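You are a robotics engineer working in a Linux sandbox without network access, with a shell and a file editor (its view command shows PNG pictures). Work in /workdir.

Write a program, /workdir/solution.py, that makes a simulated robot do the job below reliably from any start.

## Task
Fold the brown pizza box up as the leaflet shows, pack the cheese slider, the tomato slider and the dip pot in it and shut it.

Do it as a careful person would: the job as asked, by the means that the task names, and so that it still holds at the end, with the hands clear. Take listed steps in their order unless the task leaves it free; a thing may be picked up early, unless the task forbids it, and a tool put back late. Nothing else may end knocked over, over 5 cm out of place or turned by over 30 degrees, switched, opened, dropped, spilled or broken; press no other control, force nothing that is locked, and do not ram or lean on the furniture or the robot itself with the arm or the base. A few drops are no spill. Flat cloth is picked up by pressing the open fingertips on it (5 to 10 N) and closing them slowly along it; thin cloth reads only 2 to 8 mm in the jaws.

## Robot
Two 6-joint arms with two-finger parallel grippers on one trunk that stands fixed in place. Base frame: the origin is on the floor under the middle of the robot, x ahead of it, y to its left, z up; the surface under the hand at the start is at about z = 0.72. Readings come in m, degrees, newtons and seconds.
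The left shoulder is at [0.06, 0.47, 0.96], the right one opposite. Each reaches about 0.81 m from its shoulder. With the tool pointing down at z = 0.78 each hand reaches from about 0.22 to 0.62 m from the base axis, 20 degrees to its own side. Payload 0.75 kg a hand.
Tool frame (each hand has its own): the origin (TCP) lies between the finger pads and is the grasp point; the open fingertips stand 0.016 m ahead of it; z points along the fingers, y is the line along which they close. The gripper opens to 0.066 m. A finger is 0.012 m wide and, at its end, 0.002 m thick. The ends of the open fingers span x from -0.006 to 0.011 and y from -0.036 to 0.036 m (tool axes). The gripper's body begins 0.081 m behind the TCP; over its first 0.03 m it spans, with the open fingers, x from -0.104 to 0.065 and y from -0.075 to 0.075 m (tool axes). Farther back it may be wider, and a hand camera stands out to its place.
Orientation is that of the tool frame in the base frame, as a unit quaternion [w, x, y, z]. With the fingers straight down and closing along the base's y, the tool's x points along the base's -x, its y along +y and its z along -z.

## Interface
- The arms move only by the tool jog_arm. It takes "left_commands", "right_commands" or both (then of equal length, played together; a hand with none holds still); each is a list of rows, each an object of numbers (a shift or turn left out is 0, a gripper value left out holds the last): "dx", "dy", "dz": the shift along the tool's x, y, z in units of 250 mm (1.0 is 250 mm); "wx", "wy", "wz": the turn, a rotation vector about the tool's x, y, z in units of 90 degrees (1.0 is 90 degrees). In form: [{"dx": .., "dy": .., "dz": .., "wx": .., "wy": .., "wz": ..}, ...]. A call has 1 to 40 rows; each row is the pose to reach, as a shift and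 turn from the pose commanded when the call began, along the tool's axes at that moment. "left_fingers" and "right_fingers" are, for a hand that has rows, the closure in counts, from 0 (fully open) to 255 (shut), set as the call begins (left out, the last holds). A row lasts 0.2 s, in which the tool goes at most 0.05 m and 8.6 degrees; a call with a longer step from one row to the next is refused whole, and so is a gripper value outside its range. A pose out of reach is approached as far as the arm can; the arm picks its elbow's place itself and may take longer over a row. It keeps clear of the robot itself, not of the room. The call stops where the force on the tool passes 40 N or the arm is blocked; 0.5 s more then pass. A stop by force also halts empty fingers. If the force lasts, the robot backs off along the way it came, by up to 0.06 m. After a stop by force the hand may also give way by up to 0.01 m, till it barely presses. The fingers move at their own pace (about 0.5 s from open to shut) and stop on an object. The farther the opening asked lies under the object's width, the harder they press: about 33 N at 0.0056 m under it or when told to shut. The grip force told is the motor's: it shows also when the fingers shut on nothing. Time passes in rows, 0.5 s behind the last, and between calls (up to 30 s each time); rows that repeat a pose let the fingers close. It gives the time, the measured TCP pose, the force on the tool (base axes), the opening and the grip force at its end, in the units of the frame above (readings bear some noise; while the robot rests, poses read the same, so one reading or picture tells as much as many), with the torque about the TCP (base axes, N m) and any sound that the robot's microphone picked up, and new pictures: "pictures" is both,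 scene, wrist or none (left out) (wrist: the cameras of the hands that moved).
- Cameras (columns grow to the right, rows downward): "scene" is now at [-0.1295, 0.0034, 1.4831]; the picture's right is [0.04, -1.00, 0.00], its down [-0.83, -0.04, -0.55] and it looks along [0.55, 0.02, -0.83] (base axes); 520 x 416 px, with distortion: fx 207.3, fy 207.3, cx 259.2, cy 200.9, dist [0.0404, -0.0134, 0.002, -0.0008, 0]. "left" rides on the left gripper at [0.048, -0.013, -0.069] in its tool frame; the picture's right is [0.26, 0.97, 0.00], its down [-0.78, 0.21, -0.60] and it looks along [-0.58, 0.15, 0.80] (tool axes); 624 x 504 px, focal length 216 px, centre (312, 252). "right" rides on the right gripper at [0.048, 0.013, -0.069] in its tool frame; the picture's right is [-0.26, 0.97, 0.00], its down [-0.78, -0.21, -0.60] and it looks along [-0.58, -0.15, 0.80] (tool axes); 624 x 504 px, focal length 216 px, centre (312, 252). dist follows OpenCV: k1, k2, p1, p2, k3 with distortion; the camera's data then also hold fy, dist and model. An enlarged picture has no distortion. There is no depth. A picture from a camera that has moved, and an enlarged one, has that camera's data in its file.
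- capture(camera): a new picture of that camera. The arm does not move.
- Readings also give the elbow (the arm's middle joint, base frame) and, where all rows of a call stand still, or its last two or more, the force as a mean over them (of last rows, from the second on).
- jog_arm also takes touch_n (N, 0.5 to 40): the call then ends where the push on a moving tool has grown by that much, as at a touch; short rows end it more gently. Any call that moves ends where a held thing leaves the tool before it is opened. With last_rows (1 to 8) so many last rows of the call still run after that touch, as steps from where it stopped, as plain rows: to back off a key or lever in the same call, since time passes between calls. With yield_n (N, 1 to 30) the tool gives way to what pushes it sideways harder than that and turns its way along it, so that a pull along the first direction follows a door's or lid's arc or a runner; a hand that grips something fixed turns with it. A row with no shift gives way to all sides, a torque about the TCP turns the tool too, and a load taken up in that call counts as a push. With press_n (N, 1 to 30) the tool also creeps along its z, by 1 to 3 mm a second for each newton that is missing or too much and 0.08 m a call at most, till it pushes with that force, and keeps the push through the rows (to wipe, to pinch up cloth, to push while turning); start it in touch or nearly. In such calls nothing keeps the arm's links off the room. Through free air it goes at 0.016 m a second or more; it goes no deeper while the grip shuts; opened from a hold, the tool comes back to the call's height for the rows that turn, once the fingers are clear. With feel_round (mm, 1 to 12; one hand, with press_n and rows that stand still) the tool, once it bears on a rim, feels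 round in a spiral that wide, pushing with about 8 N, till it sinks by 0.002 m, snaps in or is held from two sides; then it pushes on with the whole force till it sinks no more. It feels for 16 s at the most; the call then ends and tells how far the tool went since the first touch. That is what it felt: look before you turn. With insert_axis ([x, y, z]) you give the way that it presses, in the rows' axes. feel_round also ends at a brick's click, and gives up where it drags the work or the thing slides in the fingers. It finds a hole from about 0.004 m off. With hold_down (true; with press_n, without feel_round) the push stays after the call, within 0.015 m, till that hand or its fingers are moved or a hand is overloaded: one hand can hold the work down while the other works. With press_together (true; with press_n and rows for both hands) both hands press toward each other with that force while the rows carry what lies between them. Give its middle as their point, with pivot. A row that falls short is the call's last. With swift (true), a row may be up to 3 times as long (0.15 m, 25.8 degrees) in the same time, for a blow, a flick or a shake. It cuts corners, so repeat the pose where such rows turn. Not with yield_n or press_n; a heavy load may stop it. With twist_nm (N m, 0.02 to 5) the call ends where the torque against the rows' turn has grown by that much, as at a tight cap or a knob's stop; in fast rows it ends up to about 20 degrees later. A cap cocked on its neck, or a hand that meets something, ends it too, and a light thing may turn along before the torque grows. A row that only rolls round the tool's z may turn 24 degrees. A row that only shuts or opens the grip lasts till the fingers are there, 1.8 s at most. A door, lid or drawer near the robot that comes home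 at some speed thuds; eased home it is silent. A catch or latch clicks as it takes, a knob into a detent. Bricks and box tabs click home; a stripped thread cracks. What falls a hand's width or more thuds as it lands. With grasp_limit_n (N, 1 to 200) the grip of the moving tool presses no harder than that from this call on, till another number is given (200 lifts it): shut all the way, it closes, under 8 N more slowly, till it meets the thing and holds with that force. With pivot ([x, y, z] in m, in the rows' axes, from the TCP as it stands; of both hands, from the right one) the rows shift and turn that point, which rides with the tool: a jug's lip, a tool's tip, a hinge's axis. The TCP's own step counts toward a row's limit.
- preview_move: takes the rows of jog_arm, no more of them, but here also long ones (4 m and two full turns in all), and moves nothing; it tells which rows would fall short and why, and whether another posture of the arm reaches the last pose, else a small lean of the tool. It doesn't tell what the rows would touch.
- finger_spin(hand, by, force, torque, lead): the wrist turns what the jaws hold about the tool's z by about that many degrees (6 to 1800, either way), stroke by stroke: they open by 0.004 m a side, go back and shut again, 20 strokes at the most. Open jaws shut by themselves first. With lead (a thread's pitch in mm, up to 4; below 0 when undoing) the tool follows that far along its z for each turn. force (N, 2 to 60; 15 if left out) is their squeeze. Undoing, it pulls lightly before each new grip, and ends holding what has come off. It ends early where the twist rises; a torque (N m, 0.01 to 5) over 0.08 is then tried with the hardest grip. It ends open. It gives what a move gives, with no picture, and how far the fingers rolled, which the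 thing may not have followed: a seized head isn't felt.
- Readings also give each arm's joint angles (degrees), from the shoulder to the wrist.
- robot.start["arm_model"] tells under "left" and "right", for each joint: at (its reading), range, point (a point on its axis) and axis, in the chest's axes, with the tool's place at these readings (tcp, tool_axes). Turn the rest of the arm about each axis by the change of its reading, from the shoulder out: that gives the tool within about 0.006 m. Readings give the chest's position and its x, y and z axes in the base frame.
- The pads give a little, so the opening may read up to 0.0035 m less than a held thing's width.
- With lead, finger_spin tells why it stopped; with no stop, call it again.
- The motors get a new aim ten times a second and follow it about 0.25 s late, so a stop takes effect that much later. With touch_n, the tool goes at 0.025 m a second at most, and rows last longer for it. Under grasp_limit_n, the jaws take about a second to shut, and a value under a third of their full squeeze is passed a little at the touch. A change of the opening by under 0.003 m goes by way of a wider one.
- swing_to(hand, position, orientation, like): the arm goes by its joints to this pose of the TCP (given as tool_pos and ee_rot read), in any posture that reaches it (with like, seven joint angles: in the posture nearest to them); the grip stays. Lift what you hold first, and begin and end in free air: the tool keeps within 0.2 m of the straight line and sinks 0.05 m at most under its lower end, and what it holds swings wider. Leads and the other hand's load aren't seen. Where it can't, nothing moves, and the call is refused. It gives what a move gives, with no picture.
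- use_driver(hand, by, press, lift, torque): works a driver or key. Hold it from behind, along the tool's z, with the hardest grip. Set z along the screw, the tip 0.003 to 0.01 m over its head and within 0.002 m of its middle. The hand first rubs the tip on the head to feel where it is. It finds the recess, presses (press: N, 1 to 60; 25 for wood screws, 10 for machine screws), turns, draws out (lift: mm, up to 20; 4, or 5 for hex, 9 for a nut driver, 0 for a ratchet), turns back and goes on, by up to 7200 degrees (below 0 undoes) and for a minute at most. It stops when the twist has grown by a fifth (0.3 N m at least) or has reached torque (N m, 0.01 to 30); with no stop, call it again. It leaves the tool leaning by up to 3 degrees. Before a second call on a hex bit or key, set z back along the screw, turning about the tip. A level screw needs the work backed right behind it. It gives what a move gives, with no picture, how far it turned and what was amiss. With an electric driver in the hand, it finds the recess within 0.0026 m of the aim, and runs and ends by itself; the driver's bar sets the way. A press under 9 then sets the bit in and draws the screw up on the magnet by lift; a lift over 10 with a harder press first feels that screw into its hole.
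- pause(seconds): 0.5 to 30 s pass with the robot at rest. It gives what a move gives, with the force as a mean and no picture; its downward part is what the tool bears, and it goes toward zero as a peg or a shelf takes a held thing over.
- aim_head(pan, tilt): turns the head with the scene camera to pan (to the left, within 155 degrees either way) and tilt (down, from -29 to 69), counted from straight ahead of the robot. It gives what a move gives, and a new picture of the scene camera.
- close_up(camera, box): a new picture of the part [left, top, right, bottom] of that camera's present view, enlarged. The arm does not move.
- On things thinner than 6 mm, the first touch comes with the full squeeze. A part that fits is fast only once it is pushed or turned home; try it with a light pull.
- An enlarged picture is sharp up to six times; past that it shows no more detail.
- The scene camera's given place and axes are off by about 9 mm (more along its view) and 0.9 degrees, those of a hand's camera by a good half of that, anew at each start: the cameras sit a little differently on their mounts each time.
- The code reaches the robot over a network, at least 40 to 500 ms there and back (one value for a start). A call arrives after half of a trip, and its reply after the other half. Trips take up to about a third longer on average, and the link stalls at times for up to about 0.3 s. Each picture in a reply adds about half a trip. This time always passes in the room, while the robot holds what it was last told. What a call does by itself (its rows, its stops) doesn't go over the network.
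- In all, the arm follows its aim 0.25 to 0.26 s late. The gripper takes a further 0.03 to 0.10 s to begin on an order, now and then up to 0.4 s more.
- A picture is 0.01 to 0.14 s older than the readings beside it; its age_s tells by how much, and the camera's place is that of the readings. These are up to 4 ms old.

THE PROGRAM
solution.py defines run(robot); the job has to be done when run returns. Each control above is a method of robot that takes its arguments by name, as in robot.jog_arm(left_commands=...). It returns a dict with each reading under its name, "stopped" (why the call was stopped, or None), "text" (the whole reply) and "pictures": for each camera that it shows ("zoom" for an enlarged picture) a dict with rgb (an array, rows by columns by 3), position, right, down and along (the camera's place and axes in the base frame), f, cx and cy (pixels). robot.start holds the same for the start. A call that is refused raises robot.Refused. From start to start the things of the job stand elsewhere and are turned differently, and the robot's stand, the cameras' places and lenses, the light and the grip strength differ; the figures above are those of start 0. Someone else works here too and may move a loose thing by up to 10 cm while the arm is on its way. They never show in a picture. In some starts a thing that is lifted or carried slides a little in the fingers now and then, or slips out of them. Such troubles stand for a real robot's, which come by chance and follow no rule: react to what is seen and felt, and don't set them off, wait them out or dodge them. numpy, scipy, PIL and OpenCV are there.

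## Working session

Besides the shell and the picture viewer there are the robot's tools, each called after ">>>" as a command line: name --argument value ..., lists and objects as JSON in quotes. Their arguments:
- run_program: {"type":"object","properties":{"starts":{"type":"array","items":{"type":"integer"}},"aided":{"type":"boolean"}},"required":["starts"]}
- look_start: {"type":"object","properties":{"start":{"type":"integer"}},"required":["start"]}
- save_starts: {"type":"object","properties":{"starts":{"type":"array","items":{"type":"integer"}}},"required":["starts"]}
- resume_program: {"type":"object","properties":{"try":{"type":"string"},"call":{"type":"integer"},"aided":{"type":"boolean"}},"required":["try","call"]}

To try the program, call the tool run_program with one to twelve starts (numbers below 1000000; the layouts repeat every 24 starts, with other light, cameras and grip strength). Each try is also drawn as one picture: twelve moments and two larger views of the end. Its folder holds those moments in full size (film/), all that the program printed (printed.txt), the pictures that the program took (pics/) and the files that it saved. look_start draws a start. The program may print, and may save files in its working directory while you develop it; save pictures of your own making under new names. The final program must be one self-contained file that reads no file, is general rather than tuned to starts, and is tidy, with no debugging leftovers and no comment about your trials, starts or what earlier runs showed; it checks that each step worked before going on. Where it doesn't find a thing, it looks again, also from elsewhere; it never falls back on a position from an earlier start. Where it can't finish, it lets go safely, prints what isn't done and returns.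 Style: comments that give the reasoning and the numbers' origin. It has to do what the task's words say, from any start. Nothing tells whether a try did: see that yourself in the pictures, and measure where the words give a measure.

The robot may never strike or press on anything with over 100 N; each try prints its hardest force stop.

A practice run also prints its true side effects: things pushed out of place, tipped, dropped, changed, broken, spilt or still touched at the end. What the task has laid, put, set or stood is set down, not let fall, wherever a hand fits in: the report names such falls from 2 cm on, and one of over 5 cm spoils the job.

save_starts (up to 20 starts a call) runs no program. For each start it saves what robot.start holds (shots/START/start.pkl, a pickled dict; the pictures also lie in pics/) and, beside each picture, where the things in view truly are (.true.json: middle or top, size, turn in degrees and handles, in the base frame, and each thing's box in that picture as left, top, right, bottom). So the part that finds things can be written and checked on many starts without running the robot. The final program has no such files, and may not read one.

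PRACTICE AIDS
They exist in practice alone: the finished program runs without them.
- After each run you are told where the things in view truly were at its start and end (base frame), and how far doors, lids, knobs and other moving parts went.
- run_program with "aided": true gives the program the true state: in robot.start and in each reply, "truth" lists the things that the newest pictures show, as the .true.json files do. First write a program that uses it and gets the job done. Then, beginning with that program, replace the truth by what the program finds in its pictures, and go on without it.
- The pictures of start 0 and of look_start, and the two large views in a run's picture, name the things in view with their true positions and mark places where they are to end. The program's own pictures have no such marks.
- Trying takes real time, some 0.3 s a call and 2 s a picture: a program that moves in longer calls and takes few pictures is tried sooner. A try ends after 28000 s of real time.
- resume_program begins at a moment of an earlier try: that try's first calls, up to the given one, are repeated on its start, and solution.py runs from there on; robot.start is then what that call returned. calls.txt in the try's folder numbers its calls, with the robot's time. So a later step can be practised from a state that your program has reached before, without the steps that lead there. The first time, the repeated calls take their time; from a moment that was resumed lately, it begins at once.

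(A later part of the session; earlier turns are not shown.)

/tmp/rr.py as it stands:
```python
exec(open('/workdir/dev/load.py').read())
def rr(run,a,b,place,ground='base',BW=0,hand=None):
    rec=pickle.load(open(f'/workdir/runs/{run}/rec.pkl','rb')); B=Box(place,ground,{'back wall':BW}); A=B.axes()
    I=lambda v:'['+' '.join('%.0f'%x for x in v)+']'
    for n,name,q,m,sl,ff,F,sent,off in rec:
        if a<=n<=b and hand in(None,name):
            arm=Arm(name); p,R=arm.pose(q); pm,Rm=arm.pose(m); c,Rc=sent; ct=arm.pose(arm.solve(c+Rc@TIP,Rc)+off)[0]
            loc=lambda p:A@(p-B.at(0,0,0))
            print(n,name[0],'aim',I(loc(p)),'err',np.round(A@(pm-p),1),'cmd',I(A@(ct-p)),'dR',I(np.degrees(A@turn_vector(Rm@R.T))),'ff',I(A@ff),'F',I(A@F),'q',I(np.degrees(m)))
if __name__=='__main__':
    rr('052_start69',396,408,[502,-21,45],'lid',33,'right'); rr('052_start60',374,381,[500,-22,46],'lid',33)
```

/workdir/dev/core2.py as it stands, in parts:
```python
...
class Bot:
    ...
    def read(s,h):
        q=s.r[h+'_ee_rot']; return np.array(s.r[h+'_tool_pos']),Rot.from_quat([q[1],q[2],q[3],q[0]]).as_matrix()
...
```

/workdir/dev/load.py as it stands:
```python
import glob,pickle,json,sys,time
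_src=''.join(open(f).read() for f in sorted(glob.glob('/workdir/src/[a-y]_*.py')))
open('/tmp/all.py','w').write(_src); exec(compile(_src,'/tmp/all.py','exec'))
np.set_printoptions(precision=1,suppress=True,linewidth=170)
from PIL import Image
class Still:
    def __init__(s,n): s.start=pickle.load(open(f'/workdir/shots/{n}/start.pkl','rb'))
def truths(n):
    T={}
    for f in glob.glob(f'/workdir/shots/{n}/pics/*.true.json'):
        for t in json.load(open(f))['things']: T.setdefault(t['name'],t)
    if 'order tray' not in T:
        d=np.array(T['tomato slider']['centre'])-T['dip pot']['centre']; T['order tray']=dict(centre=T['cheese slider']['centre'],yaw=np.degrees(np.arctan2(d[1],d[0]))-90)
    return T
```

```bash
cd /workdir; for r in 014 015 016 017 018; do echo == $r; sed -n '/^def run/,$p' runs/${r}_start5/solution.py | cut -c1-230 | head -14; f=runs/${r}_start5/log.txt; [ -f $f ] || f=runs/${r}_start5/printed.txt; head -14 $f | cut -c1-170; done
```

```text
== 014
def run(robot):
    b=Bot(robot); b.restore(STATE)
    B,c=boxT(b.box); W=lambda *p:c+B@np.array(p,float)/1000
    Rr=B@frame([0,0.5,-0.87],[-1,0,0])
    b.fly('right',W(0,0,25),Rr,hold=1); b.learn('right'); b.show('right')
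    b.go('right',W(0,0,10),hold=1,speed=0.005); b.show('right')
    b.go('right',W(0,0,-4),hold=1,speed=0.005); b.show('right')
    g=np.radians(20); Rl=B@frame([0,-np.sin(g),-np.cos(g)],[0,1,0]); off=np.array([0,0.0125,0])
    F=lambda v,z,u=0:W(u,v,z)-Rl@off
    b.fly('left',F(160,60),Rl,fingers=160)
    b.go('left',F(160,15),hold=1,speed=0.01); b.learn('left'); b.show('left','',off)
    for v,z in((160,6),(160,-1),(154,-1),(150,-1),(147,-1)):
        b.go('left',F(v,z),hold=1,speed=0.003); b.show('left',f'{v},{z}',off)
    b.cap('left')
18  r tip [ 1.7  0.3 25.7] err [1.7 0.3 0.7] F [ 0.2 -0.1  1.1] gap 0.0
19  r tip [ 0.5 -0.4  9.8] err [ 0.5 -0.4 -0.2] F [-3.8  0.6  2.5] gap 0.0
20  r tip [ 3.7 -0.3  6.2] err [ 3.7 -0.3 10.2] F [-8.9 -0.5 13.5] gap 0.0
22  l tip [  2.6 161.8  13.3] err [ 2.6  1.8 -1.7] F [1.1 3.7 1. ] gap 24.1
23 160,6 l tip [ -1.4 158.1   6.5] err [-1.4 -1.9  0.5] F [1.7 3.  2.3] gap 24.1
24 160,-1 l tip [ -1.3 158.2   0.8] err [-1.3 -1.8  1.8] F [1.7 4.8 4.8] gap 24.3
25 154,-1 l tip [ -1.6 153.7   0.9] err [-1.6 -0.3  1.9] F [1.3 8.8 6.1] gap 24.5
26 150,-1 l tip [ -1.7 151.3   0.6] err [-1.7  1.3  1.6] F [1.1 9.2 7. ] gap 24.5
27 147,-1 l tip [ -1.8 150.5   0.5] err [-1.8  3.5  1.5] F [ 3.2 14.2 10.5] gap 25.3
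29 a=4 l tip [ -1.5 150.4   0.6] err [-1.5  3.4 -3. ] F [-1.1  0.6 -3.6] gap 24.7
    T 29 [0.388, -0.105, 0.721] 43.0 0 
30 a=10 l tip [  1.7 146.7   8.2] err [ 1.7  0.2 -0.6] F [ 0.3 -0.4 -2.5] gap 24.1
    T 30 [0.388, -0.105, 0.721] 43.0 0 
31 a=20 l tip [  1.2 141.9  18.5] err [ 1.2 -2.6  1.1] F [ 0.2  0.1 -3.6] gap 24.1
== 015
def run(robot):
    b=Bot(robot); b.restore(STATE)
    B,c=boxT(b.box); W=lambda *p:c+B@np.array(p,float)/1000
    Rr=B@frame([0,0.5,-0.87],[-1,0,0])
    b.fly('right',W(0,-30,25),Rr,hold=1); b.learn('right'); b.show('right')
    b.go('right',W(0,-30,5),hold=1,speed=0.005); b.show('right')
    b.go('right',W(0,-30,5),hold=3,F=[0,0,-18]); b.show('right')
    b.save('hold')
    for name,g,cnt,gap,N in(('V1',20,160,24.1,8),('V3',6,80,45,8),('V2',55,80,45,8)):
        g=np.radians(g); Rl=B@frame([0,-np.sin(g),-np.cos(g)],[0,1,0]); off=np.array([0,gap/2000,0])
        F=lambda v,z,u=0:W(u,v,z)-Rl@off
        A=lambda a,r=42:F(96.5+r*np.cos(np.radians(a))+1.5*np.sin(np.radians(a)),1.5+r*np.sin(np.radians(a))-1.5*np.cos(np.radians(a)))
        b.play(left=b.arc('left',F(162,50),Rl,flip=name=='V2'),left_fingers=cnt)
        b.go('left',F(162,12),hold=1,speed=0.01); b.learn('left'); b.show('left',name,off)
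18  r tip [  1.4 -29.5  25.2] err [1.4 0.5 0.2] F [ 0.4 -0.2  1. ] gap 0.0
19  r tip [  1.2 -30.2   6.5] err [ 1.2 -0.2  1.5] F [-4.6  0.8  4.1] gap 0.0
20  r tip [  1.  -30.2   5.5] err [ 1.  -0.2  0.5] F [ 0.3  4.9 31.4] gap 0.0
STATE hold call 20
22 V1 l tip [  2.3 161.6  11.4] err [ 2.3 -0.4 -0.6] F [0.9 3.8 0.9] gap 24.1
23 down l tip [  0.1 162.6   0.7] err [0.1 2.6 0.7] F [ 1.9  9.  11.5] gap 24.9
24 edge l tip [  0.  161.5   0.9] err [ 0.  10.5  0.9] F [ 5.6 24.5 22.9] gap 26.0
25 push l tip [  1.  149.3   0.8] err [ 1.  -1.7  0.8] F [ 0.6 15.8  6.7] gap 25.8
    T 25 [0.385, -0.107, 0.721] 43.0 0 
26 a=3 l tip [  1.7 147.7   1.6] err [ 1.7 -3.3 -1.3] F [-2.2  6.4 -4.4] gap 25.8
    T 26 [0.386, -0.108, 0.721] 43.0 0 RS=1
27 a=8 l tip [  2.1 147.    5.6] err [ 2.1 -3.6 -2. ] F [-2.7  8.2 -4.8] gap 25.8
    T 27 [0.387, -0.108, 0.721] 43.0 0 RS=5
28 a=20 l tip [  7.1 136.8  25.3] err [  7.1 -11.4   6.6] F [-1.1 -1.3 -2.5] gap 24.1
== 016
def run(robot):
    b=Bot(robot); b.restore(STATE)
    B,c=boxT(b.box); W=lambda *p:c+B@np.array(p,float)/1000
    Rr=B@frame([0,0.5,-0.87],[-1,0,0])
    b.fly('right',W(0,-30,25),Rr,hold=1); b.learn('right'); b.show('right')
    b.go('right',W(0,-30,5.5),hold=1,speed=0.005); b.show('right')
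    b.go('right',W(0,-30,5.5),hold=3,F=B@[0,4,-20]); b.show('right')
    g=np.radians(8); Rl=B@frame([0,-np.sin(g),-np.cos(g)],[0,1,0]); off=np.array([0,45/2000,0])
    F=lambda v,z,u=0:W(u,v,z)-Rl@off
    A=lambda a,r=42:F(96.5+r*np.cos(np.radians(a))+1.5*np.sin(np.radians(a)),1.5+r*np.sin(np.radians(a))-1.5*np.cos(np.radians(a)))
    b.play(left=b.arc('left',F(162,50),Rl),left_fingers=80)
    b.go('left',F(162,14),hold=1,speed=0.01); b.learn('left'); b.show('left','',off)
    b.go('left',F(158,0),hold=1,speed=0.004); b.show('left','down',off)
    b.go('left',F(151,0),hold=1,speed=0.003); b.show('left','edge',off)
18  r tip [  1.5 -29.1  25.3] err [1.5 0.9 0.3] F [ 0.4 -0.1  0.8] gap 0.0
19  r tip [  1.6 -30.3   6.5] err [ 1.6 -0.3  1. ] F [-1.4  0.6  2. ] gap 0.0
20  r tip [  2.  -30.5   6.1] err [ 2.  -0.5  0.6] F [-1.7 -3.3 21.3] gap 0.0
22  l tip [  4.3 164.5  11.2] err [ 4.3  2.5 -2.8] F [1.1 3.4 1.3] gap 45.0
23 down l tip [  0.8 154.6   1.1] err [ 0.8 -3.4  1.1] F [1.1 4.9 1.8] gap 45.0
24 edge l tip [  0.2 151.    0.3] err [ 0.2 -0.   0.3] F [1.3 7.6 2.2] gap 45.2
25 push l tip [  0.2 149.4   0.3] err [ 0.2 -1.6  0.3] F [ 1.2 18.9  5.1] gap 47.1
    T 25 [0.385, -0.107, 0.721] 43.0 0 
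STATE push call 25
26 a=4 l tip [  0.3 149.4   0.4] err [ 0.3 -1.6 -3.4] F [-2.5  8.3 -4.7] gap 47.1
    T 26 [0.385, -0.107, 0.721] 43.0 0 
27 a=8 l tip [  0.3 149.5   0.9] err [ 0.3 -1.1 -6.7] F [-1.5 10.1 -4.5] gap 46.7
    T 27 [0.385, -0.107, 0.721] 43.0 0 RS=1
== 017
def run(robot):
    b=Bot(robot); b.restore(STATE)
    B,c=boxT(b.box); W=lambda *p:c+B@np.array(p,float)/1000
    g=np.radians(8); Rl=B@frame([0,-np.sin(g),-np.cos(g)],[0,1,0]); off=np.array([0,45/2000,0])
    F=lambda v,z,u=0:W(u,v,z)-Rl@off
    A=lambda a,r=42:F(96.5+r*np.cos(np.radians(a))+1.5*np.sin(np.radians(a)),1.5+r*np.sin(np.radians(a))-1.5*np.cos(np.radians(a)))
    N=11
    cur=0
    for top in(8,11,14,18,24,32,42,54):
        rows=[(A(a,54.5),Rl,-N*B@[0,np.cos(np.radians(a*0.8-4)),np.sin(np.radians(a*0.8-4))]) for a in np.linspace(cur,top,5)[1:]]
        b.play(left=rows,pictures='scene'); b.show('left',f'a={top}',off); T=b.truth(); cur=top
        if T['right side']['now']<top/2-7: return
    b.cap('left'); b.save('up')
    b.go('left',A(50,55),hold=2,F=[0,0,0],pictures='scene'); b.show('left',f'relax',off); b.truth()
26 a=8 l tip [  0.1 149.1   1.5] err [ 0.1 -1.6 -6.1] F [-1.9  9.5 -5.2] gap 47.3
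    T 26 [0.385, -0.107, 0.721] 43.0 0 RS=1
27 a=11 l tip [  0.2 148.8   3.2] err [ 0.2 -1.5 -7.2] F [-1.2 10.9 -3.8] gap 47.1
    T 27 [0.385, -0.107, 0.721] 43.0 0 RS=3
28 a=14 l tip [  0.4 148.5   6.8] err [ 0.4 -1.3 -6.5] F [-1.1 10.9 -4.9] gap 46.7
    T 28 [0.385, -0.107, 0.721] 43.0 0 RS=7
29 a=18 l tip [  0.2 148.2   9.6] err [ 0.2 -0.6 -7.3] F [-0.7 11.8 -5.7] gap 46.7
    T 29 [0.386, -0.107, 0.721] 43.0 0 RS=10
30 a=24 l tip [  0.4 146.9  14.1] err [ 0.4  0.  -8.1] F [-0.1 11.5 -4.6] gap 46.7
    T 30 [0.386, -0.107, 0.721] 43.0 0 RS=14
31 a=32 l tip [ 12.9 125.4  35.1] err [ 12.9 -18.1   5.9] F [ 0.3  0.6 -2. ] gap 45.0
    T 31 [0.386, -0.107, 0.721] 43.0 0 
== 018
def run(robot):
    b=Bot(robot); b.restore(STATE)
    B,c=boxT(b.box); W=lambda *p:c+B@np.array(p,float)/1000
    def setup(g,u):
        g=np.radians(g); Rl=B@frame([0,-np.sin(g),-np.cos(g)],[0,1,0]); off=np.array([0,45/2000,0])
        F=lambda v,z:W(u,v,z)-Rl@off
        A=lambda a,r=42:F(96.5+r*np.cos(np.radians(a))+1.5*np.sin(np.radians(a)),1.5+r*np.sin(np.radians(a))-1.5*np.cos(np.radians(a)))
        return Rl,off,F,A
    Rl,off,F,A=setup(8,0)
    N=20
    b.play(left=[b.goal('left')]*3,right=[b.goal('right')]*3,force={'left':B@[0,-N,0],'right':B@[0,11,-23]}); b.show('left','push',off); b.show('right')
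    rows=[(A(a,54.5),Rl,-N*B@[0,np.cos(np.radians(max(0,a-12))),np.sin(np.radians(max(0,a-12)))]) for a in np.linspace(0,56,9)[1:]]
    b.play(left=rows,pictures='scene'); b.show('left','fast',off); T=b.truth()
    b.play(left=[b.goal('left')]*3,right=[b.goal('right')]*3,force={'left':[0,0,0],'right':B@[0,3,-20]},pictures='scene'); b.show('left','relax',off); T=b.truth()
26 push l tip [  0.  147.7   0.4] err [ 0.  -3.3  0.4] F [-1.3 24.4 10.2] gap 49.6
26  r tip [  1.9 -31.1   5.9] err [ 1.9 -1.1  0.4] F [  0.6 -13.8  24.6] gap 0.0
27 fast l tip [  0.3 141.2  26.8] err [  0.3  13.  -19.1] F [ 2.5 33.1 10.1] gap 49.0
    T 27 [0.385, -0.107, 0.721] 43.0 0 RS=29
28 relax l tip [  1.  130.8  34. ] err [  1.    2.6 -11.9] F [-1.1 -0.9 -2. ] gap 45.2
    T 28 [0.385, -0.107, 0.721] 43.0 0 RS=9
29 off l tip [  0.3 161.7  45.6] err [ 0.3 -3.3  0.6] F [-1.6 -5.2 -2.2] gap 45.2
    T 29 [0.385, -0.107, 0.721] 43.0 0 RS=9
    T 32 [0.385, -0.107, 0.721] 43.0 0 RS=25
STATE up call 32
33 top 70 l tip [ -2.6 115.2  38.1] err [-2.6  3.  -2.4] F [ 2.3 12.1  1.3] gap 46.0
    T 33 [0.386, -0.108, 0.721] 44.0 0 RS=66
34 back 10 l tip [ -0.8 138.2   5.7] err [-0.8  0.1 -1.6] F [0.7 3.8 1.2] gap 45.2
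    T 34 [0.386, -0.108, 0.721] 44.0 0 RS=32
```

```bash
cd /workdir; grep -h " miss " runs/052_*/log.txt | cut -d' ' -f3- | sed 's/row [0-9]*/row N/; s/at [0-9]* N.*//' | sort | uniq -c | sort -rn; for s in 48 49 50 51 52 54 55 56 60 62 65 69; do echo "$s: $(grep STATE runs/052_start$s/log.txt | awk '{printf "%s %s ",$3,$4}' | sed 's/t=//g') $(tail -3 runs/052_start$s/log.txt | grep -o 'GiveUp.*')"; done; cut -c1-170 runs/052_start55/log.txt | head -24
```

```text
     59 fold the flap the edge slipped off the finger
     36 slide the box there is no room for both hands
     18 fold the wing- the edge slipped off the finger
     13 slide the box stopped in row N (right hand): the force on the tool passed its limit 
     13 fold the flap stopped in row N (right hand): the force on the tool passed its limit 
      9 fold the side+ there is no room for both hands
      8 fold the side+ the edge slipped off the finger
      7 fold the wing+ the edge slipped off the finger
      7 fold the side- the edge slipped off the finger
      4 slide the box the left hand fell short
      4 put the box on its base the jaws shut on nothing
      3 slide the box stopped in row N (left hand): the force on the tool passed its limit 
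      3 fold the flap the box has been moved
      3 click the tabs home the box has been moved
      2 raise the front wall stopped in row N (right hand): the force on the tool passed its limit 
      2 put the box on its base no hand can get hold of the box
      2 fold the flap the left hand fell short
      1 slide the box the left arm cannot follow its path
      1 slide the box the box has been moved
      1 raise the front wall the edge slipped off the finger
      1 fold the wing+ the box has been moved
      1 fold the side+ stopped in row N (right hand): the force on the tool passed its limit 
      1 fold the back ear+ the right hand fell short
48: cal 80 sides 268 ears 551 strip 630 front 722 up 773 wing- 997 flap 1282 wing+ 1965 down 2053  GiveUp: the sliders and the dip pot are not all to be seen
49: cal 68 sides 356 ears 629 strip 752 front 846 up 893 wing- 1028 flap 1412 wing+ 1568 down 1674 cheese 1736 tomato 1768 dip 1800  
50: cal 73 sides 333 ears 600 strip 673 front 765 up 808  GiveUp: could not fold the wing-
51: cal 81 sides 318 ears 610 strip 778 front 877 up 927 wing- 1055  GiveUp: could not fold the flap
52: cal 76 sides 519 ears 801 strip 951 front 1040 up 1084 wing- 1175 flap 1459 wing+ 2070 down 2215  GiveUp: the sliders and the dip pot are not all to be seen
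54: cal 86 sides 329 ears 631 strip 710 front 812 up 863 wing- 994 flap 1089 wing+ 1262 down 1297 cheese 1341 tomato 1378 dip 1418  
55: cal 75  GiveUp: could not fold the side+
56: cal 88 sides 351 ears 616 strip 767 front 862 up 910 wing- 1091  GiveUp: could not fold the flap
60: cal 94 sides 423 ears 718 strip 798 front 880 up 934 wing- 1000  GiveUp: could not fold the flap
62: cal 78 sides 257 ears 535 strip 660 front 744 up 794 wing- 956  GiveUp: could not fold the flap
65: cal 79 sides 329 ears 705 strip 846 front 946 up 997 wing- 1132  GiveUp: could not fold the flap
69: cal 73 sides 362 ears 651 strip 760 front 858 up 905 wing- 969  GiveUp: could not fold the flap
39 calibration 0.7867836861125451
39 cal [335 -237 50] off truth [-2.8  1.6 -0.6] leaflet [-3 -1 -0] offsets [-1 0 0 2 -1 -3] [-1 -0 -0 2 2 -1]
40    survey ['[-0 -3]', '[0 -5]', '[1 -4]'] [] [np.float64(0.93), np.float64(0.97), np.float64(0.93)] red [0.3400000035762787, 0.0, 0.009999999776482582] tray ('[0 -2]',
40 STATE cal t=75
40 team 89 apart 30: l 29 at [120 130] z [-13 -23] | r 30 at [-75 -40] z [-11 3]
54    L [0.88] [313 -200 47] b  | err [ 0.1 -0.5 -0.2] 
54 team 78 apart 37: r 24 at [-0 -140] z [25 18] | l 24 at [20 59] z [-41 -33]
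62   lift r tip [-4 -121 32] err [1 3 -1] ff [-0 9 -4] F [1 -13 -3] gap 42.4 grip 5.1
67   side- r tip [1 -122 22] err [1 2 -2] ff [0 5 -1] F [2 -9 -4] gap 41.6 grip 3.7
68   side- r tip [2 -45 33] err [2 -3 2] ff [-0 3 -5] F [-5 -5 16] gap 39.8 grip 0.0
76    L [0.91] [312 -202 47] b BE-=-12 FE-=-12 S-=87 | err [-0.1 -0.4  0. ] 
76 hold 29 right
81   pinch r tip [-36 -98 32] err [-1 -0 -1] ff [0 0 0] F [-0 -0 4] gap 2.2 grip 13.9
89    L [0.77] [370 -254 40] b  | err [ 0.2 -0.5 -0.1] 
89 team none
89 miss fold the side+ there is no room for both hands
94    L [0.8] [370 -254 40] b  | err [-0.3 -0.5 -0.1] top+3
94 team none
94 miss fold the side+ there is no room for both hands
99    L [0.78] [370 -254 40] b  | err [-0.2 -0.4 -0.1] top+3
99 team none
99 miss fold the side+ there is no room for both hands
104    L [0.79] [370 -254 40] b  | err [-0.5 -0.3 -0.1] top+3
104 team none
```

```bash
cd /workdir; grep -n "def \|^class " src/e_vision.py; sed -n '/def look_around/,/def calibrate/p' src/e_vision.py
```

```text
3:def sample(image, pixels):
7:def edge_samples(spacing=6.0):
22:def rim_points(box, index=slice(None), shift=0.0, inset=0.0):
29:def finger_outline():
42:def hidden_by(balls, eye, points):
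50:class View:
53:    def __init__(self, picture, arm, balls):
71:    def structure(self):
78:    def blind(self):
85:    def project(self, points, pose=None):
95:    def rays(self, pixels):
99:    def shows(self, points, border=8):
107:    def card_range(self, box, pixels):
111:    def outline(self, box, index=np.arange(len(RIM_PANEL))):
124:    def edginess(self, pixels, normals, inner, steps):
137:    def support(self, box, index):
142:    def match(self, box, reach):
160:    def contrast(self, image, points, outward, places):
170:    def stronger(self, channel, than, least):
183:def match_fingers(view, grey, mount, reach):
200:def grid(middle, reach, step, turn=0, turn_step=1):
207:def best_match(marks, places):
220:def slide_box(views, box, reach, step, turn):
231:def bent(box, hinges, angles):
237:def swing_hinges(views, box, ranges):
246:def find_blank(view):
269:def rectangle_marks(length, width):
276:def find_leaflet(views, box):
294:def find_tray(view, near):
304:def loose_hinges(panel):
324:class Watcher(Mover):
327:    def __init__(self, robot):
335:    def arm_errors(self, arm, errors):
338:    def mount(self, arm, errors):
342:    def camera(self, view, errors):
349:    def view(self, picture, arm=None):
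354:    def hand_view(self, arm):
357:    def zoom_view(self, around=None, size=290):
369:    def fit(self, views, box, reaches, hinges=(), doubt=POSTURE_DOUBT):
381:        def unpack(x):
384:        def misses(x):
409:    def locate(self, views, box, panel, reach):
421:    def lookout(self, arm, panel):
443:    def look_around(self, panel=None):
452:    def look(self, panel=None, before=None):
469:    def check_place(self):
476:    def viewpoints(self, arm, count):
496:    def calibrate(self):
519:    def find_bearings(self):
    def look_around(self, panel=None):
        """Pictures of the box from both hands and from above."""
        for arm in self.arms:
            try:
                self.fly(arm, *self.lookout(arm, panel))
            except Miss as miss:
                print(f'Looking from where the hand is: {miss}')
        return [self.zoom_view(), *map(self.hand_view, self.arms)]

    def look(self, panel=None, before=None):
        """Find the box again after work on a panel: near where it should be, else anywhere within reach of that."""
        guesses = [self.box] + [before] * (before not in (None, self.box))
        guesses += [Box(box.place, 'lid' if box.ground == 'base' else 'base', box.angles)
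                    for box in guesses if panel == 'back wall']
        for least in (0.55, 0.5, 0.4):
            views = self.look_around(panel)
            found = [self.locate(views, box, panel, 30) for box in guesses[:4 if panel == 'back wall' else 1]]
            if max(share for _, share in found) < 0.62:
                found += [self.locate(views, box, panel, 210) for box in guesses]
            box, share = max(found, key=lambda pair: pair[1])
            self.note('look', box, [share for _, share in found])
            if share > least:
                self.box = box
                return
        raise GiveUp('the box is not to be made out in the pictures')

    def check_place(self):
        """Someone may have moved the box since the last look."""
        moved = slide_box([self.zoom_view()], self.box, 110, 10, 0)
        self.note('check', moved.place - self.box.place)
        if norm(moved.place - self.box.place) > 15:
            raise Miss('the box has been moved')

    def viewpoints(self, arm, count):
        """Poses with unlike wrist angles from which the hand's camera has the blank in the middle of its picture."""
        n = 3000
        tips = self.box.at(30, 0, 0) + self.rng.uniform([-120, -200, 110], [200, 260, 180], (n, 3))
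        R = tilted(unit((arm.shoulder - self.box.at(0, 0)) * [1, 1, 0]), self.rng.uniform(-12, 48, n),
                   self.rng.uniform(-35, 35, n), self.rng.uniform(-180, 180, n))
        q = arm.solve(tips, R)
        eye, look = tips + R @ (arm.mount[1] - TIP), R @ unit([-0.25, 0, 0.95])
        centred = eye + look * ((TABLE - eye[:, 2]) / look[:, 2])[:, None]
        q = q[(joint_room(q) > 5) & (look[:, 2] < -0.6) & (abs(q[:, 5]) < 2.3)
              & (norm(centred - self.box.at(45, 0)) < 75)]
        q = q[self.free_space(arm, q, FULL_GAP) > 45]
        if len(q) < count:
            raise Miss(f'the {arm.name} camera cannot get a look at the blank')
        chosen = [abs(q - arm.q).max(1).argmin()]
        while len(chosen) < count:
            chosen.append(norm((q[:, None] - q[chosen]) * [2, 1, 1, 1, 1, 0.5]).min(1).argmax())
        q = q[chosen][np.argsort(q[chosen, 5])]
        return zip(*arm.pose(q if abs(q[0, 5] - arm.q[5]) < abs(q[-1, 5] - arm.q[5]) else q[::-1]))

    def calibrate(self):
```

```bash
cd /workdir; sed -n '231,245p;304,323p;409,442p' src/e_vision.py; for s in 48 52; do echo == $s; grep -n "STATE down" runs/052_start$s/log.txt; sed -n '/STATE down/,$p' runs/052_start$s/log.txt | cut -c1-200 | head -24; done; echo; cut -c1-170 runs/052_start52/log.txt | sed -n '5,40p'
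```

```text
def bent(box, hinges, angles):
    """The two creases of the wall top lie too close to tell apart, so they are taken to bend alike."""
    angles = dict(zip(hinges, angles))
    return box.folded(angles | {'inner wall': angles['wall top']} if 'wall top' in angles else angles)


def swing_hinges(views, box, ranges):
    """The box with the named hinges at those angles of their ranges that the pictures support best."""
    tries = [bent(box, ranges, angles) for angles in itertools.product(*ranges.values())]
    moving = np.flatnonzero(norm(rim_points(tries[0]) - rim_points(tries[-1])) > 4)
    moving = moving[::len(moving) // 150 + 1]
    return max(tries, key=lambda guess: sum(view.support(guess, moving) for view in views)
               - sum(abs(guess.angles[name] - box.angles[name]) for name in ranges) / 20)


def loose_hinges(panel):
    """The hinges that work on a panel may have bent, in the order to search them, and the angles to try."""
    if panel == 'front wall':
        return [{'front wall': range(0, 100, 5), 'wall top': range(0, 95, 6)}]
    if panel == 'lid':
        return [{'back wall': range(35, 96, 6), 'lid': range(0, 95, 5)}, {'flap': range(40, 112, 4)}]
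    ears = [name for name in PANELS if PANELS[name].parent == panel and 'ear' in name]
    return ([{panel: range(-20 if 'ear' in panel else 0, 112, 3)}] if panel else []) + [
        {ear: range(-21, 6, 3)} for ear in ears]


# How far off the calibration's unknowns may be: per arm six joints and the camera's turn and place, then
# the scene camera's turn and place.
ARM_DOUBT = np.r_[np.radians([1, 1, 1, 3, 2, 3]), np.radians([0.6] * 3), [5.0] * 3]
DOUBT = np.r_[ARM_DOUBT, ARM_DOUBT, np.radians([1.0] * 3), [9.0] * 3] / 2
# After it, a hand's camera is still a little off, in another way in each posture.
POSTURE_DOUBT = np.r_[np.tile(np.r_[np.zeros(6), np.radians([0.06] * 3), [0.25] * 3], 2), np.zeros(6)]
HINGES = [name for name in PANELS if name not in ('base', 'inner wall')]


    def locate(self, views, box, panel, reach):
        """The box as the views show it, searched within 'reach' of this one, and the share of its edges found."""
        for view in views:
            view.R, view.eye = self.camera(view, self.errors)
        if reach > 30:
            box = slide_box(views, box, reach, 14, 35)
        box = self.fit(views, slide_box(views, box, 30, 6, 10), (10, 7))[0]
        for ranges in loose_hinges(panel):
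            box = swing_hinges(views, box, ranges)
        box, _, share = self.fit(views, box, (8, 5, 3), HINGES)
        return box, share

    def lookout(self, arm, panel):
        """A pose from which the hand's camera sees the box, and the arm hides little from the scene camera."""
        n, some = 1200, np.arange(0, len(RIM_PANEL), 13)
        points = rim_points(self.box, some)
        weights = 1.0 + 6 * (np.array(list(PANELS))[RIM_PANEL[some]] == panel)
        z = unit(self.rng.uniform([-1, -1, -1.4], [1, 1, -0.9], (n, 3)))
        q = arm.solve(np.average(points, 0, weights) - z * self.rng.uniform(170, 290, (n, 1)),
                      frame(z, self.rng.normal(size=(n, 3))))
        q = q[joint_room(q) > 8]
        q = q[self.free_space(arm, q, arm.gap) > 40]
        if not len(q):
            raise Miss(f'the {arm.name} camera has no free view')
        tips, R = arm.pose(q)
        d = (points - (tips + R @ (arm.mount[1] - TIP))[:, None]) @ R @ arm.mount[0]
        # The fingers fill the lower part of the picture.
        seen = (abs(d[..., 0]) < 1.25 * d[..., 2]) & (abs(d[..., 1] + 0.63 * d[..., 2]) < 0.46 * d[..., 2])
        balls = arm.balls(q)
        score = (seen - 1.5 * hidden_by(balls, self.scene.eye, points)) @ weights / weights.sum()
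        for slab in self.things.values():
            score -= 0.3 * hidden_by(balls, self.scene.eye, slab.t[None])[:, 0] * (slab.t[2] < TABLE + 10)
        return arm.pose(q[(score - 0.08 * abs(q - arm.q).max(1)).argmax()])

== 48
240:916 STATE down t=2053
916 STATE down t=2053
938 Traceback (most recent call last):
  File "solution.py", line 2145, in run
    try: test(d)
         ~~~~^^^
  File "solution.py", line 2161, in test
    d.pack(); d.shut(); d.stand_clear()
    ~~~~~~^^
  File "solution.py", line 1945, in pack
    self.survey()
    ~~~~~~~~~~~^^
  File "solution.py", line 2128, in survey
    NOTES.clear(); super().survey(); t=s.robot.known.get('order tray'); r=s.things['tray']
                   ~~~~~~~~~~~~~~^^
  File "solution.py", line 1835, in survey
    raise GiveUp('the sliders and the dip pot are not all to be seen')
<run_path>.GiveUp: the sliders and the dip pot are not all to be seen

938 END t=2074 cpu 314
== 52
253:1042 STATE down t=2215
1042 STATE down t=2215
1064 Traceback (most recent call last):
  File "solution.py", line 2145, in run
    try: test(d)
         ~~~~^^^
  File "solution.py", line 2161, in test
    d.pack(); d.shut(); d.stand_clear()
    ~~~~~~^^
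  File "solution.py", line 1945, in pack
    self.survey()
    ~~~~~~~~~~~^^
  File "solution.py", line 2128, in survey
    NOTES.clear(); super().survey(); t=s.robot.known.get('order tray'); r=s.things['tray']
                   ~~~~~~~~~~~~~~^^
  File "solution.py", line 1835, in survey
    raise GiveUp('the sliders and the dip pot are not all to be seen')
<run_path>.GiveUp: the sliders and the dip pot are not all to be seen

1064 END t=2233 cpu 334

40 team 83 apart 109: l 23 at [70 130] z [-21 -46] | r 30 at [-75 -40] z [-11 6]
56    L [0.12, 0.92, 0.92] [349 -216 14] b  | err [-1.4 -0.1 -0.1] 
56 team 84 apart 75: l 24 at [70 130] z [-12 -38] | r 30 at [-75 -40] z [-9 4]
72    L [0.16, 0.86, 0.86] [347 -214 16] b  | err [-0.5  0.1  0. ] 
72 team 85 apart 88: l 25 at [70 130] z [-7 -43] | r 30 at [-75 -80] z [-16 -11]
81 | left hand out of reach, approached as far as the arm can: row 3 (row 3: the arm would meet the robot's body; short by 0.005 m and 0.0 degrees)
81 miss slide the box the left hand fell short
87    L [0.94] [358 -202 18] b  | err [-1.9  0.1 -0. ] 
87 team 85 apart 119: l 25 at [70 130] z [-24 -49] | r 30 at [-75 -80] z [-12 -3]
96 | left hand out of reach, approached as far as the arm can: row 4 (row 4: the arm would meet the robot's body; short by 0.006 m and 0.0 degrees)
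96 miss slide the box the left hand fell short
102    L [0.93] [360 -201 19] b  | err [-1.6  0.1  0.3] 
102 team 82 apart 71: r 29 at [-0 -140] z [-24 25] | l 23 at [20 59] z [11 -61]
110   lift r tip [0 -94 33] err [-4 30 -1] ff [0 9 -4] F [4 0 -3] gap 39.9 grip 0.1
110 miss fold the side- the edge slipped off the finger
116    L [0.88] [360 -200 19] b  | err [-1.4  0.5  0.2] 
116 team 86 apart 114: l 26 at [120 130] z [19 -33] | r 30 at [-70 -130] z [-14 13]
132    L [0.77] [352 -188 29] b  | err [-1.  -0.2  0.1] 
132 team 89 apart 144: l 29 at [120 130] z [20 -27] | r 30 at [-75 -80] z [-2 -6]
148    L [0.77] [338 -190 33] b  | err [-1.2  0.1 -0. ] 
148 team 89 apart 203: l 29 at [120 130] z [-0 -34] | r 30 at [-70 -130] z [-1 2]
164    L [0.79] [331 -190 36] b  | err [-1.4  0.   0.2] 
164 team 89 apart 186: l 29 at [120 130] z [5 -12] | r 30 at [-120 -130] z [-12 1]
180    L [0.92] [320 -190 42] b  | err [-2.2 -0.  -0.2] 
180 team 84 apart 47: r 27 at [35 -140] z [28 26] | l 27 at [55 59] z [0 -52]
188   lift r tip [31 -125 34] err [1 -1 -0] ff [-0 9 -4] F [2 -16 -2] gap 42.0 grip 6.2
193   side- r tip [35 -125 26] err [0 -1 -0] ff [0 5 -1] F [4 -10 -4] gap 41.3 grip 4.2
194   side- r tip [36 -43 36] err [1 -1 5] ff [0 3 -5] F [-5 -5 15] gap 39.9 grip 0.1
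202    L [0.72] [319 -191 42] b BE-=-13 FE-=-13 S-=87 | err [-0.9 -0.5  0.3] FE++3
202 hold 28 right
207   pinch r tip [9 -99 32] err [-1 -1 -1] ff [0 0 0] F [-2 -0 0] gap 2.1 grip 15.7
215    L [0.91] [369 -214 41] b  | err [-2.4  0.   0. ] W-+3 top+3
215 team 78 apart 33: l 20 at [35 141] z [-32 -33] | r 27 at [35 -44] z [17 12]
223   lift l tip [62 113 41] err [22 -12 5] ff [0 -9 -4] F [0 1 -2] gap 39.9 grip 0.0
223 miss fold the side+ the edge slipped off the finger
229    L [0.89] [369 -214 41] b  | err [-2.  -0.4 -0. ] BE+-3 top+3
```

```bash
cd /workdir; sed -n '225,240p' runs/052_start48/log.txt | cut -c1-200; sed -n '244,253p' runs/052_start52/log.txt | cut -c1-200; ls runs/052_start48/pics | tail -12; cat dev/mont.py
```

```text
871    check [ 0. 10.  0.]
873   pinch l tip [69 8 109] err [1 -4 1] ff [0 0 0] F [1 2 1] gap 0.0 grip 26.4
873 miss put the box on its base the jaws shut on nothing
879    L BAD [0.28, 0.32, 0.26, 0.29] [486 -29 40] l dz 56 FW=42 | err [ -0.9 -10.6  -7. ] FW+9 BW-7 BE--3 top-8
884    L BAD [0.29, 0.28, 0.3, 0.26] [486 -29 40] l dz 56  | err [-16.8   4.5   6.9] FW+14 S+-3 W++4 BE-+3 W--5 top-7
889    L BAD [0.25, 0.33, 0.34, 0.3] [475 -38 39] b dz 50  | err [-8.7 11.8  7.2] FW+15 L-3 W++6 BE-+3 top-8
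889 BAD gave up
892    check [-20. -20.   0.]
892 miss click the tabs home the box has been moved
897    L BAD [0.32, 0.32] [496 -23 45] l dz 42 FE-=92 IW=65 L=-2 WT=56 | err [-14.  -15.4  -3.3] FW+3 F+3 FE+-3 FE--6 W--4 top-6
902    L BAD [0.21, 0.3] [495 -24 45] l dz 42  | err [-13.7 -18.1  -3.9] FE--5 BE-+4 top-10
907    L BAD [0.2, 0.2] [498 -22 45] l dz 29  | err [-27.2 -28.6  -2.5] FW+4 FE+-3 S--6 FE--5 top-5
907 BAD gave up
910    check [ 0. 10.  0.]
916    L [0.58, 0.45] [496 -23 45] l dz 18  | err [-5.1 -1.1  0.8] BW-7
916 STATE down t=2053
1013    L BAD [0.33, 0.41] [506 -26 41] l dz 54 FE+=93 FE-=93 FW=44 IW=66 | err [-2.8 -0.7 -0.1] FW-7 FE+-5 FE--6 W--4 top-3
1018    L BAD [0.32, 0.26] [512 -21 41] l dz 36  | err [-5.3 -8.9 -1.5] FW-3 BW-18 S++4 FE+-5 S--7 FE--6 W--4 top-6
1023    L BAD [0.38, 0.37] [513 -20 41] l dz 39  | err [-8.8 -9.7 -1. ] BW-17 FE+-4 FE--6 W--5 top-6
1023 BAD gave up
1026    check [10. 10.  0.]
1032    L BAD [0.36, 0.32] [512 -21 41] l dz 36  | err [-7.6 -1.   3.4] BW-4 L-4 BE++3 top-4
1037    L BAD [0.38, 0.4] [511 -21 41] l dz 29  | err [-7.5 -0.2  4. ] L-4 W++7 W--3 top-4
1042    L BAD [0.4, 0.36] [512 -21 41] l dz 32  | err [-10.9  -0.4   4.5] L-3 W--3 top-5
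1042 BAD gave up
1042 STATE down t=2215
993_zoom.json
993_zoom.png
994_left.json
994_left.png
995_right.json
995_right.png
996_zoom.json
996_zoom.png
997_left.json
997_left.png
998_right.json
998_right.png
import sys,numpy as np
from PIL import Image,ImageDraw
def mont(files,out,cols=3,w=None):
    ims=[Image.open(f).convert('RGB') for f in files]
    W=w or max(i.width for i in ims); ims=[i.resize((W,int(i.height*W/i.width)),Image.LANCZOS) for i in ims]; H=max(i.height for i in ims)
    rows=(len(ims)+cols-1)//cols
    M=Image.new('RGB',(W*cols,H*rows))
    for k,(i,f) in enumerate(zip(ims,files)):
        ImageDraw.Draw(i).text((3,3),f.split('/')[-1],fill=(255,0,255))
        M.paste(i,(k%cols*W,k//cols*H))
    M.save(out)
if __name__=='__main__':
    mont(sys.argv[4:],sys.argv[1],int(sys.argv[2]),int(sys.argv[3]) or None)
```

```bash
cd /workdir; export OMP_NUM_THREADS=1; for s in 48 49 50 51 52 54 55 56 60 62 65 69; do echo "$s: $(sed -n '1,/ lift /p' runs/052_start$s/log.txt | grep -o 'cal \[[^]]*\]\|\] \[[0-9]* -[0-9]* -*[0-9]*\] b\|miss.*' | sed 's/\] \[/[/; s/ b$//; s/miss slide the box//' | tr '\n' ' ')"; done; python3 -c "
exec(open('/tmp/rr.py').read().split('if __name__')[0])
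rr('052_start52',44,52,[349,-216,14])
rr('052_start52',60,68,[349,-216,14])
"
```

```text
48: cal [305 -239 52] [310 -199 47] 
49: cal [289 -213 59] [304 -196 49] 
50: cal [400 -126 45] [326 -181 46] [318 -189 45] 
51: cal [337 -149 20] [320 -187 38]  the left hand fell short [318 -188 40] 
52: cal [329 -227 13] [349 -216 14] [347 -214 16]  the left hand fell short [358 -202 18]  the left hand fell short [360 -201 19] 
54: cal [317 -225 41] [314 -197 44] 
55: cal [335 -237 50] [313 -200 47] 
56: cal [374 -168 23] [323 -189 39] [322 -189 40] 
60: cal [387 -197 34] [322 -191 42] 
62: cal [325 -161 50] [316 -187 45] 
65: cal [290 -237 13] [324 -195 36] [322 -193 38] [321 -190 40] 
69: cal [324 -230 13] [361 -203 17] [358 -200 20]  the left hand fell short [353 -198 22] [345 -195 26] 
44 l aim [52 122 5] err [ 3.7 -0.5 -0.2] cmd [1 13 -21] dR [-0 -0 0] ff [0 0 -12] F [1 -4 10] q [-53 63 54 -31 47 22]
45 r aim [-98 -44 22] err [ 5.8 -0.2  5. ] cmd [-4 1 -3] dR [-0 -1 0] ff [0 0 0] F [2 0 1] q [38 19 133 10 32 -103]
46 r aim [-98 -44 22] err [ 0.3  0.5 -1.5] cmd [-4 1 -3] dR [0 -0 -1] ff [0 0 0] F [1 1 2] q [38 20 133 12 32 -103]
47 r aim [-98 -44 4] err [-1.6  0.5 -0.1] cmd [-4 -0 -5] dR [0 1 -0] ff [0 0 -12] F [-2 -3 20] q [38 23 133 13 29 -105]
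47 l aim [52 122 5] err [ 3.8 -0.5 -0.2] cmd [1 13 -21] dR [-0 -0 0] ff [0 0 -12] F [1 -3 9] q [-53 63 54 -31 47 22]
48 l aim [-42 181 5] err [19.4  3.8 -1.8] cmd [-18 12 -15] dR [0 -1 1] ff [-2 1 -12] F [7 -7 4] q [-59 47 87 -42 29 32]
48 r aim [-73 -40 4] err [-10.3  -0.1  -0.1] cmd [1 -3 -4] dR [-0 2 -0] ff [2 0 -12] F [-14 -1 25] q [38 25 128 12 33 -104]
49 l aim [-51 179 5] err [23.5  6.6 -1.7] cmd [-20 10 -13] dR [1 -1 2] ff [-2 -1 -12] F [8 2 11] q [-60 47 87 -42 29 30]
49 r aim [-68 -40 4] err [-9.8  0.5  0.1] cmd [1 -4 -4] dR [-0 2 -0] ff [2 0 -12] F [-14 -3 23] q [38 26 127 11 33 -104]
50 l aim [-57 176 5] err [25.5  7.1 -1.7] cmd [-20 11 -16] dR [0 -1 2] ff [-2 -1 -12] F [7 11 15] q [-61 47 87 -41 28 29]
50 r aim [-66 -40 4] err [-11.1   0.6  -0.1] cmd [-1 -4 -5] dR [-0 2 -0] ff [1 -0 -12] F [-14 -1 26] q [37 26 127 11 34 -104]
51 l aim [-19 212 85] err [ 2.8  0.4 -2.9] cmd [3 2 7] dR [-0 -0 0] ff [0 0 0] F [2 -5 -2] q [-58 34 95 -36 34 25]
51 r aim [-73 -41 85] err [-1.3  1.  -3.1] cmd [4 0 4] dR [-0 1 -0] ff [0 0 0] F [-1 1 -3] q [37 13 125 9 49 -101]
52 l aim [-18 118 246] err [ 6.6  2.6 -2.9] cmd [-1 -1 -1] dR [0 -0 0] ff [0 0 0] F [-2 9 -2] q [-60 45 41 -19 75 21]
60 l aim [69 130 4] err [-0.  -1.7 -0.5] cmd [0 13 -20] dR [-0 -0 0] ff [0 0 -12] F [1 -4 10] q [-54 63 51 -19 49 -30]
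61 r aim [-77 -40 21] err [ 2.  -1.9 -0.3] cmd [-4 0 -3] dR [-0 -0 -0] ff [0 0 0] F [0 -0 2] q [39 22 129 7 34 -78]
62 r aim [-77 -40 21] err [-0.5 -0.4 -0.9] cmd [-2 2 1] dR [-0 -0 -0] ff [0 0 0] F [3 1 -2] q [39 22 129 7 33 -78]
63 r aim [-77 -40 3] err [-0.7  0.2 -0. ] cmd [-5 -0 -5] dR [-0 0 -0] ff [0 0 -12] F [-2 -2 11] q [39 25 129 8 31 -78]
63 l aim [69 130 4] err [ 0.1 -1.7 -0.6] cmd [0 13 -20] dR [-0 -0 0] ff [0 0 -12] F [2 -3 10] q [-54 63 51 -19 49 -30]
64 l aim [-38 183 4] err [17.8  2.2 -2.1] cmd [-19 12 -15] dR [0 -1 1] ff [-2 1 -12] F [8 -3 9] q [-62 47 84 -22 30 -32]
64 r aim [-74 -40 3] err [-3.8  0.3 -0.1] cmd [-1 -4 -5] dR [-0 1 0] ff [2 -0 -12] F [-7 1 14] q [39 25 128 8 31 -79]
65 l aim [-48 180 4] err [17.   3.9 -2. ] cmd [-20 10 -13] dR [0 -1 1] ff [-2 -1 -12] F [9 1 11] q [-63 47 84 -21 30 -34]
65 r aim [-72 -40 3] err [-5.5  0.4 -0.2] cmd [-1 -4 -5] dR [-1 1 0] ff [2 -0 -12] F [-10 -1 16] q [39 25 128 8 32 -79]
66 l aim [-52 178 4] err [17.9  5.3 -2. ] cmd [-19 11 -16] dR [1 -1 1] ff [-2 -1 -12] F [7 8 12] q [-64 47 84 -21 30 -35]
66 r aim [-70 -40 3] err [-7.1  0.4 -0.1] cmd [-1 -4 -5] dR [-1 1 0] ff [1 -0 -12] F [-10 1 16] q [39 26 128 8 32 -79]
67 l aim [-25 217 85] err [ 0.2  1.1 -2.4] cmd [3 2 7] dR [0 -0 0] ff [0 0 0] F [1 -4 -2] q [-62 33 93 -18 35 -36]
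67 r aim [-77 -39 85] err [ 0.3 -2.  -2.2] cmd [4 1 3] dR [-1 0 -0] ff [0 0 0] F [-1 0 -3] q [39 12 127 5 47 -75]
68 l aim [-193 192 192] err [-3.1 -0.5 -0.5] cmd [-2 2 -5] dR [-0 -1 -0] ff [0 0 0] F [-1 -1 1] q [-99 25 95 62 45 -75]
```

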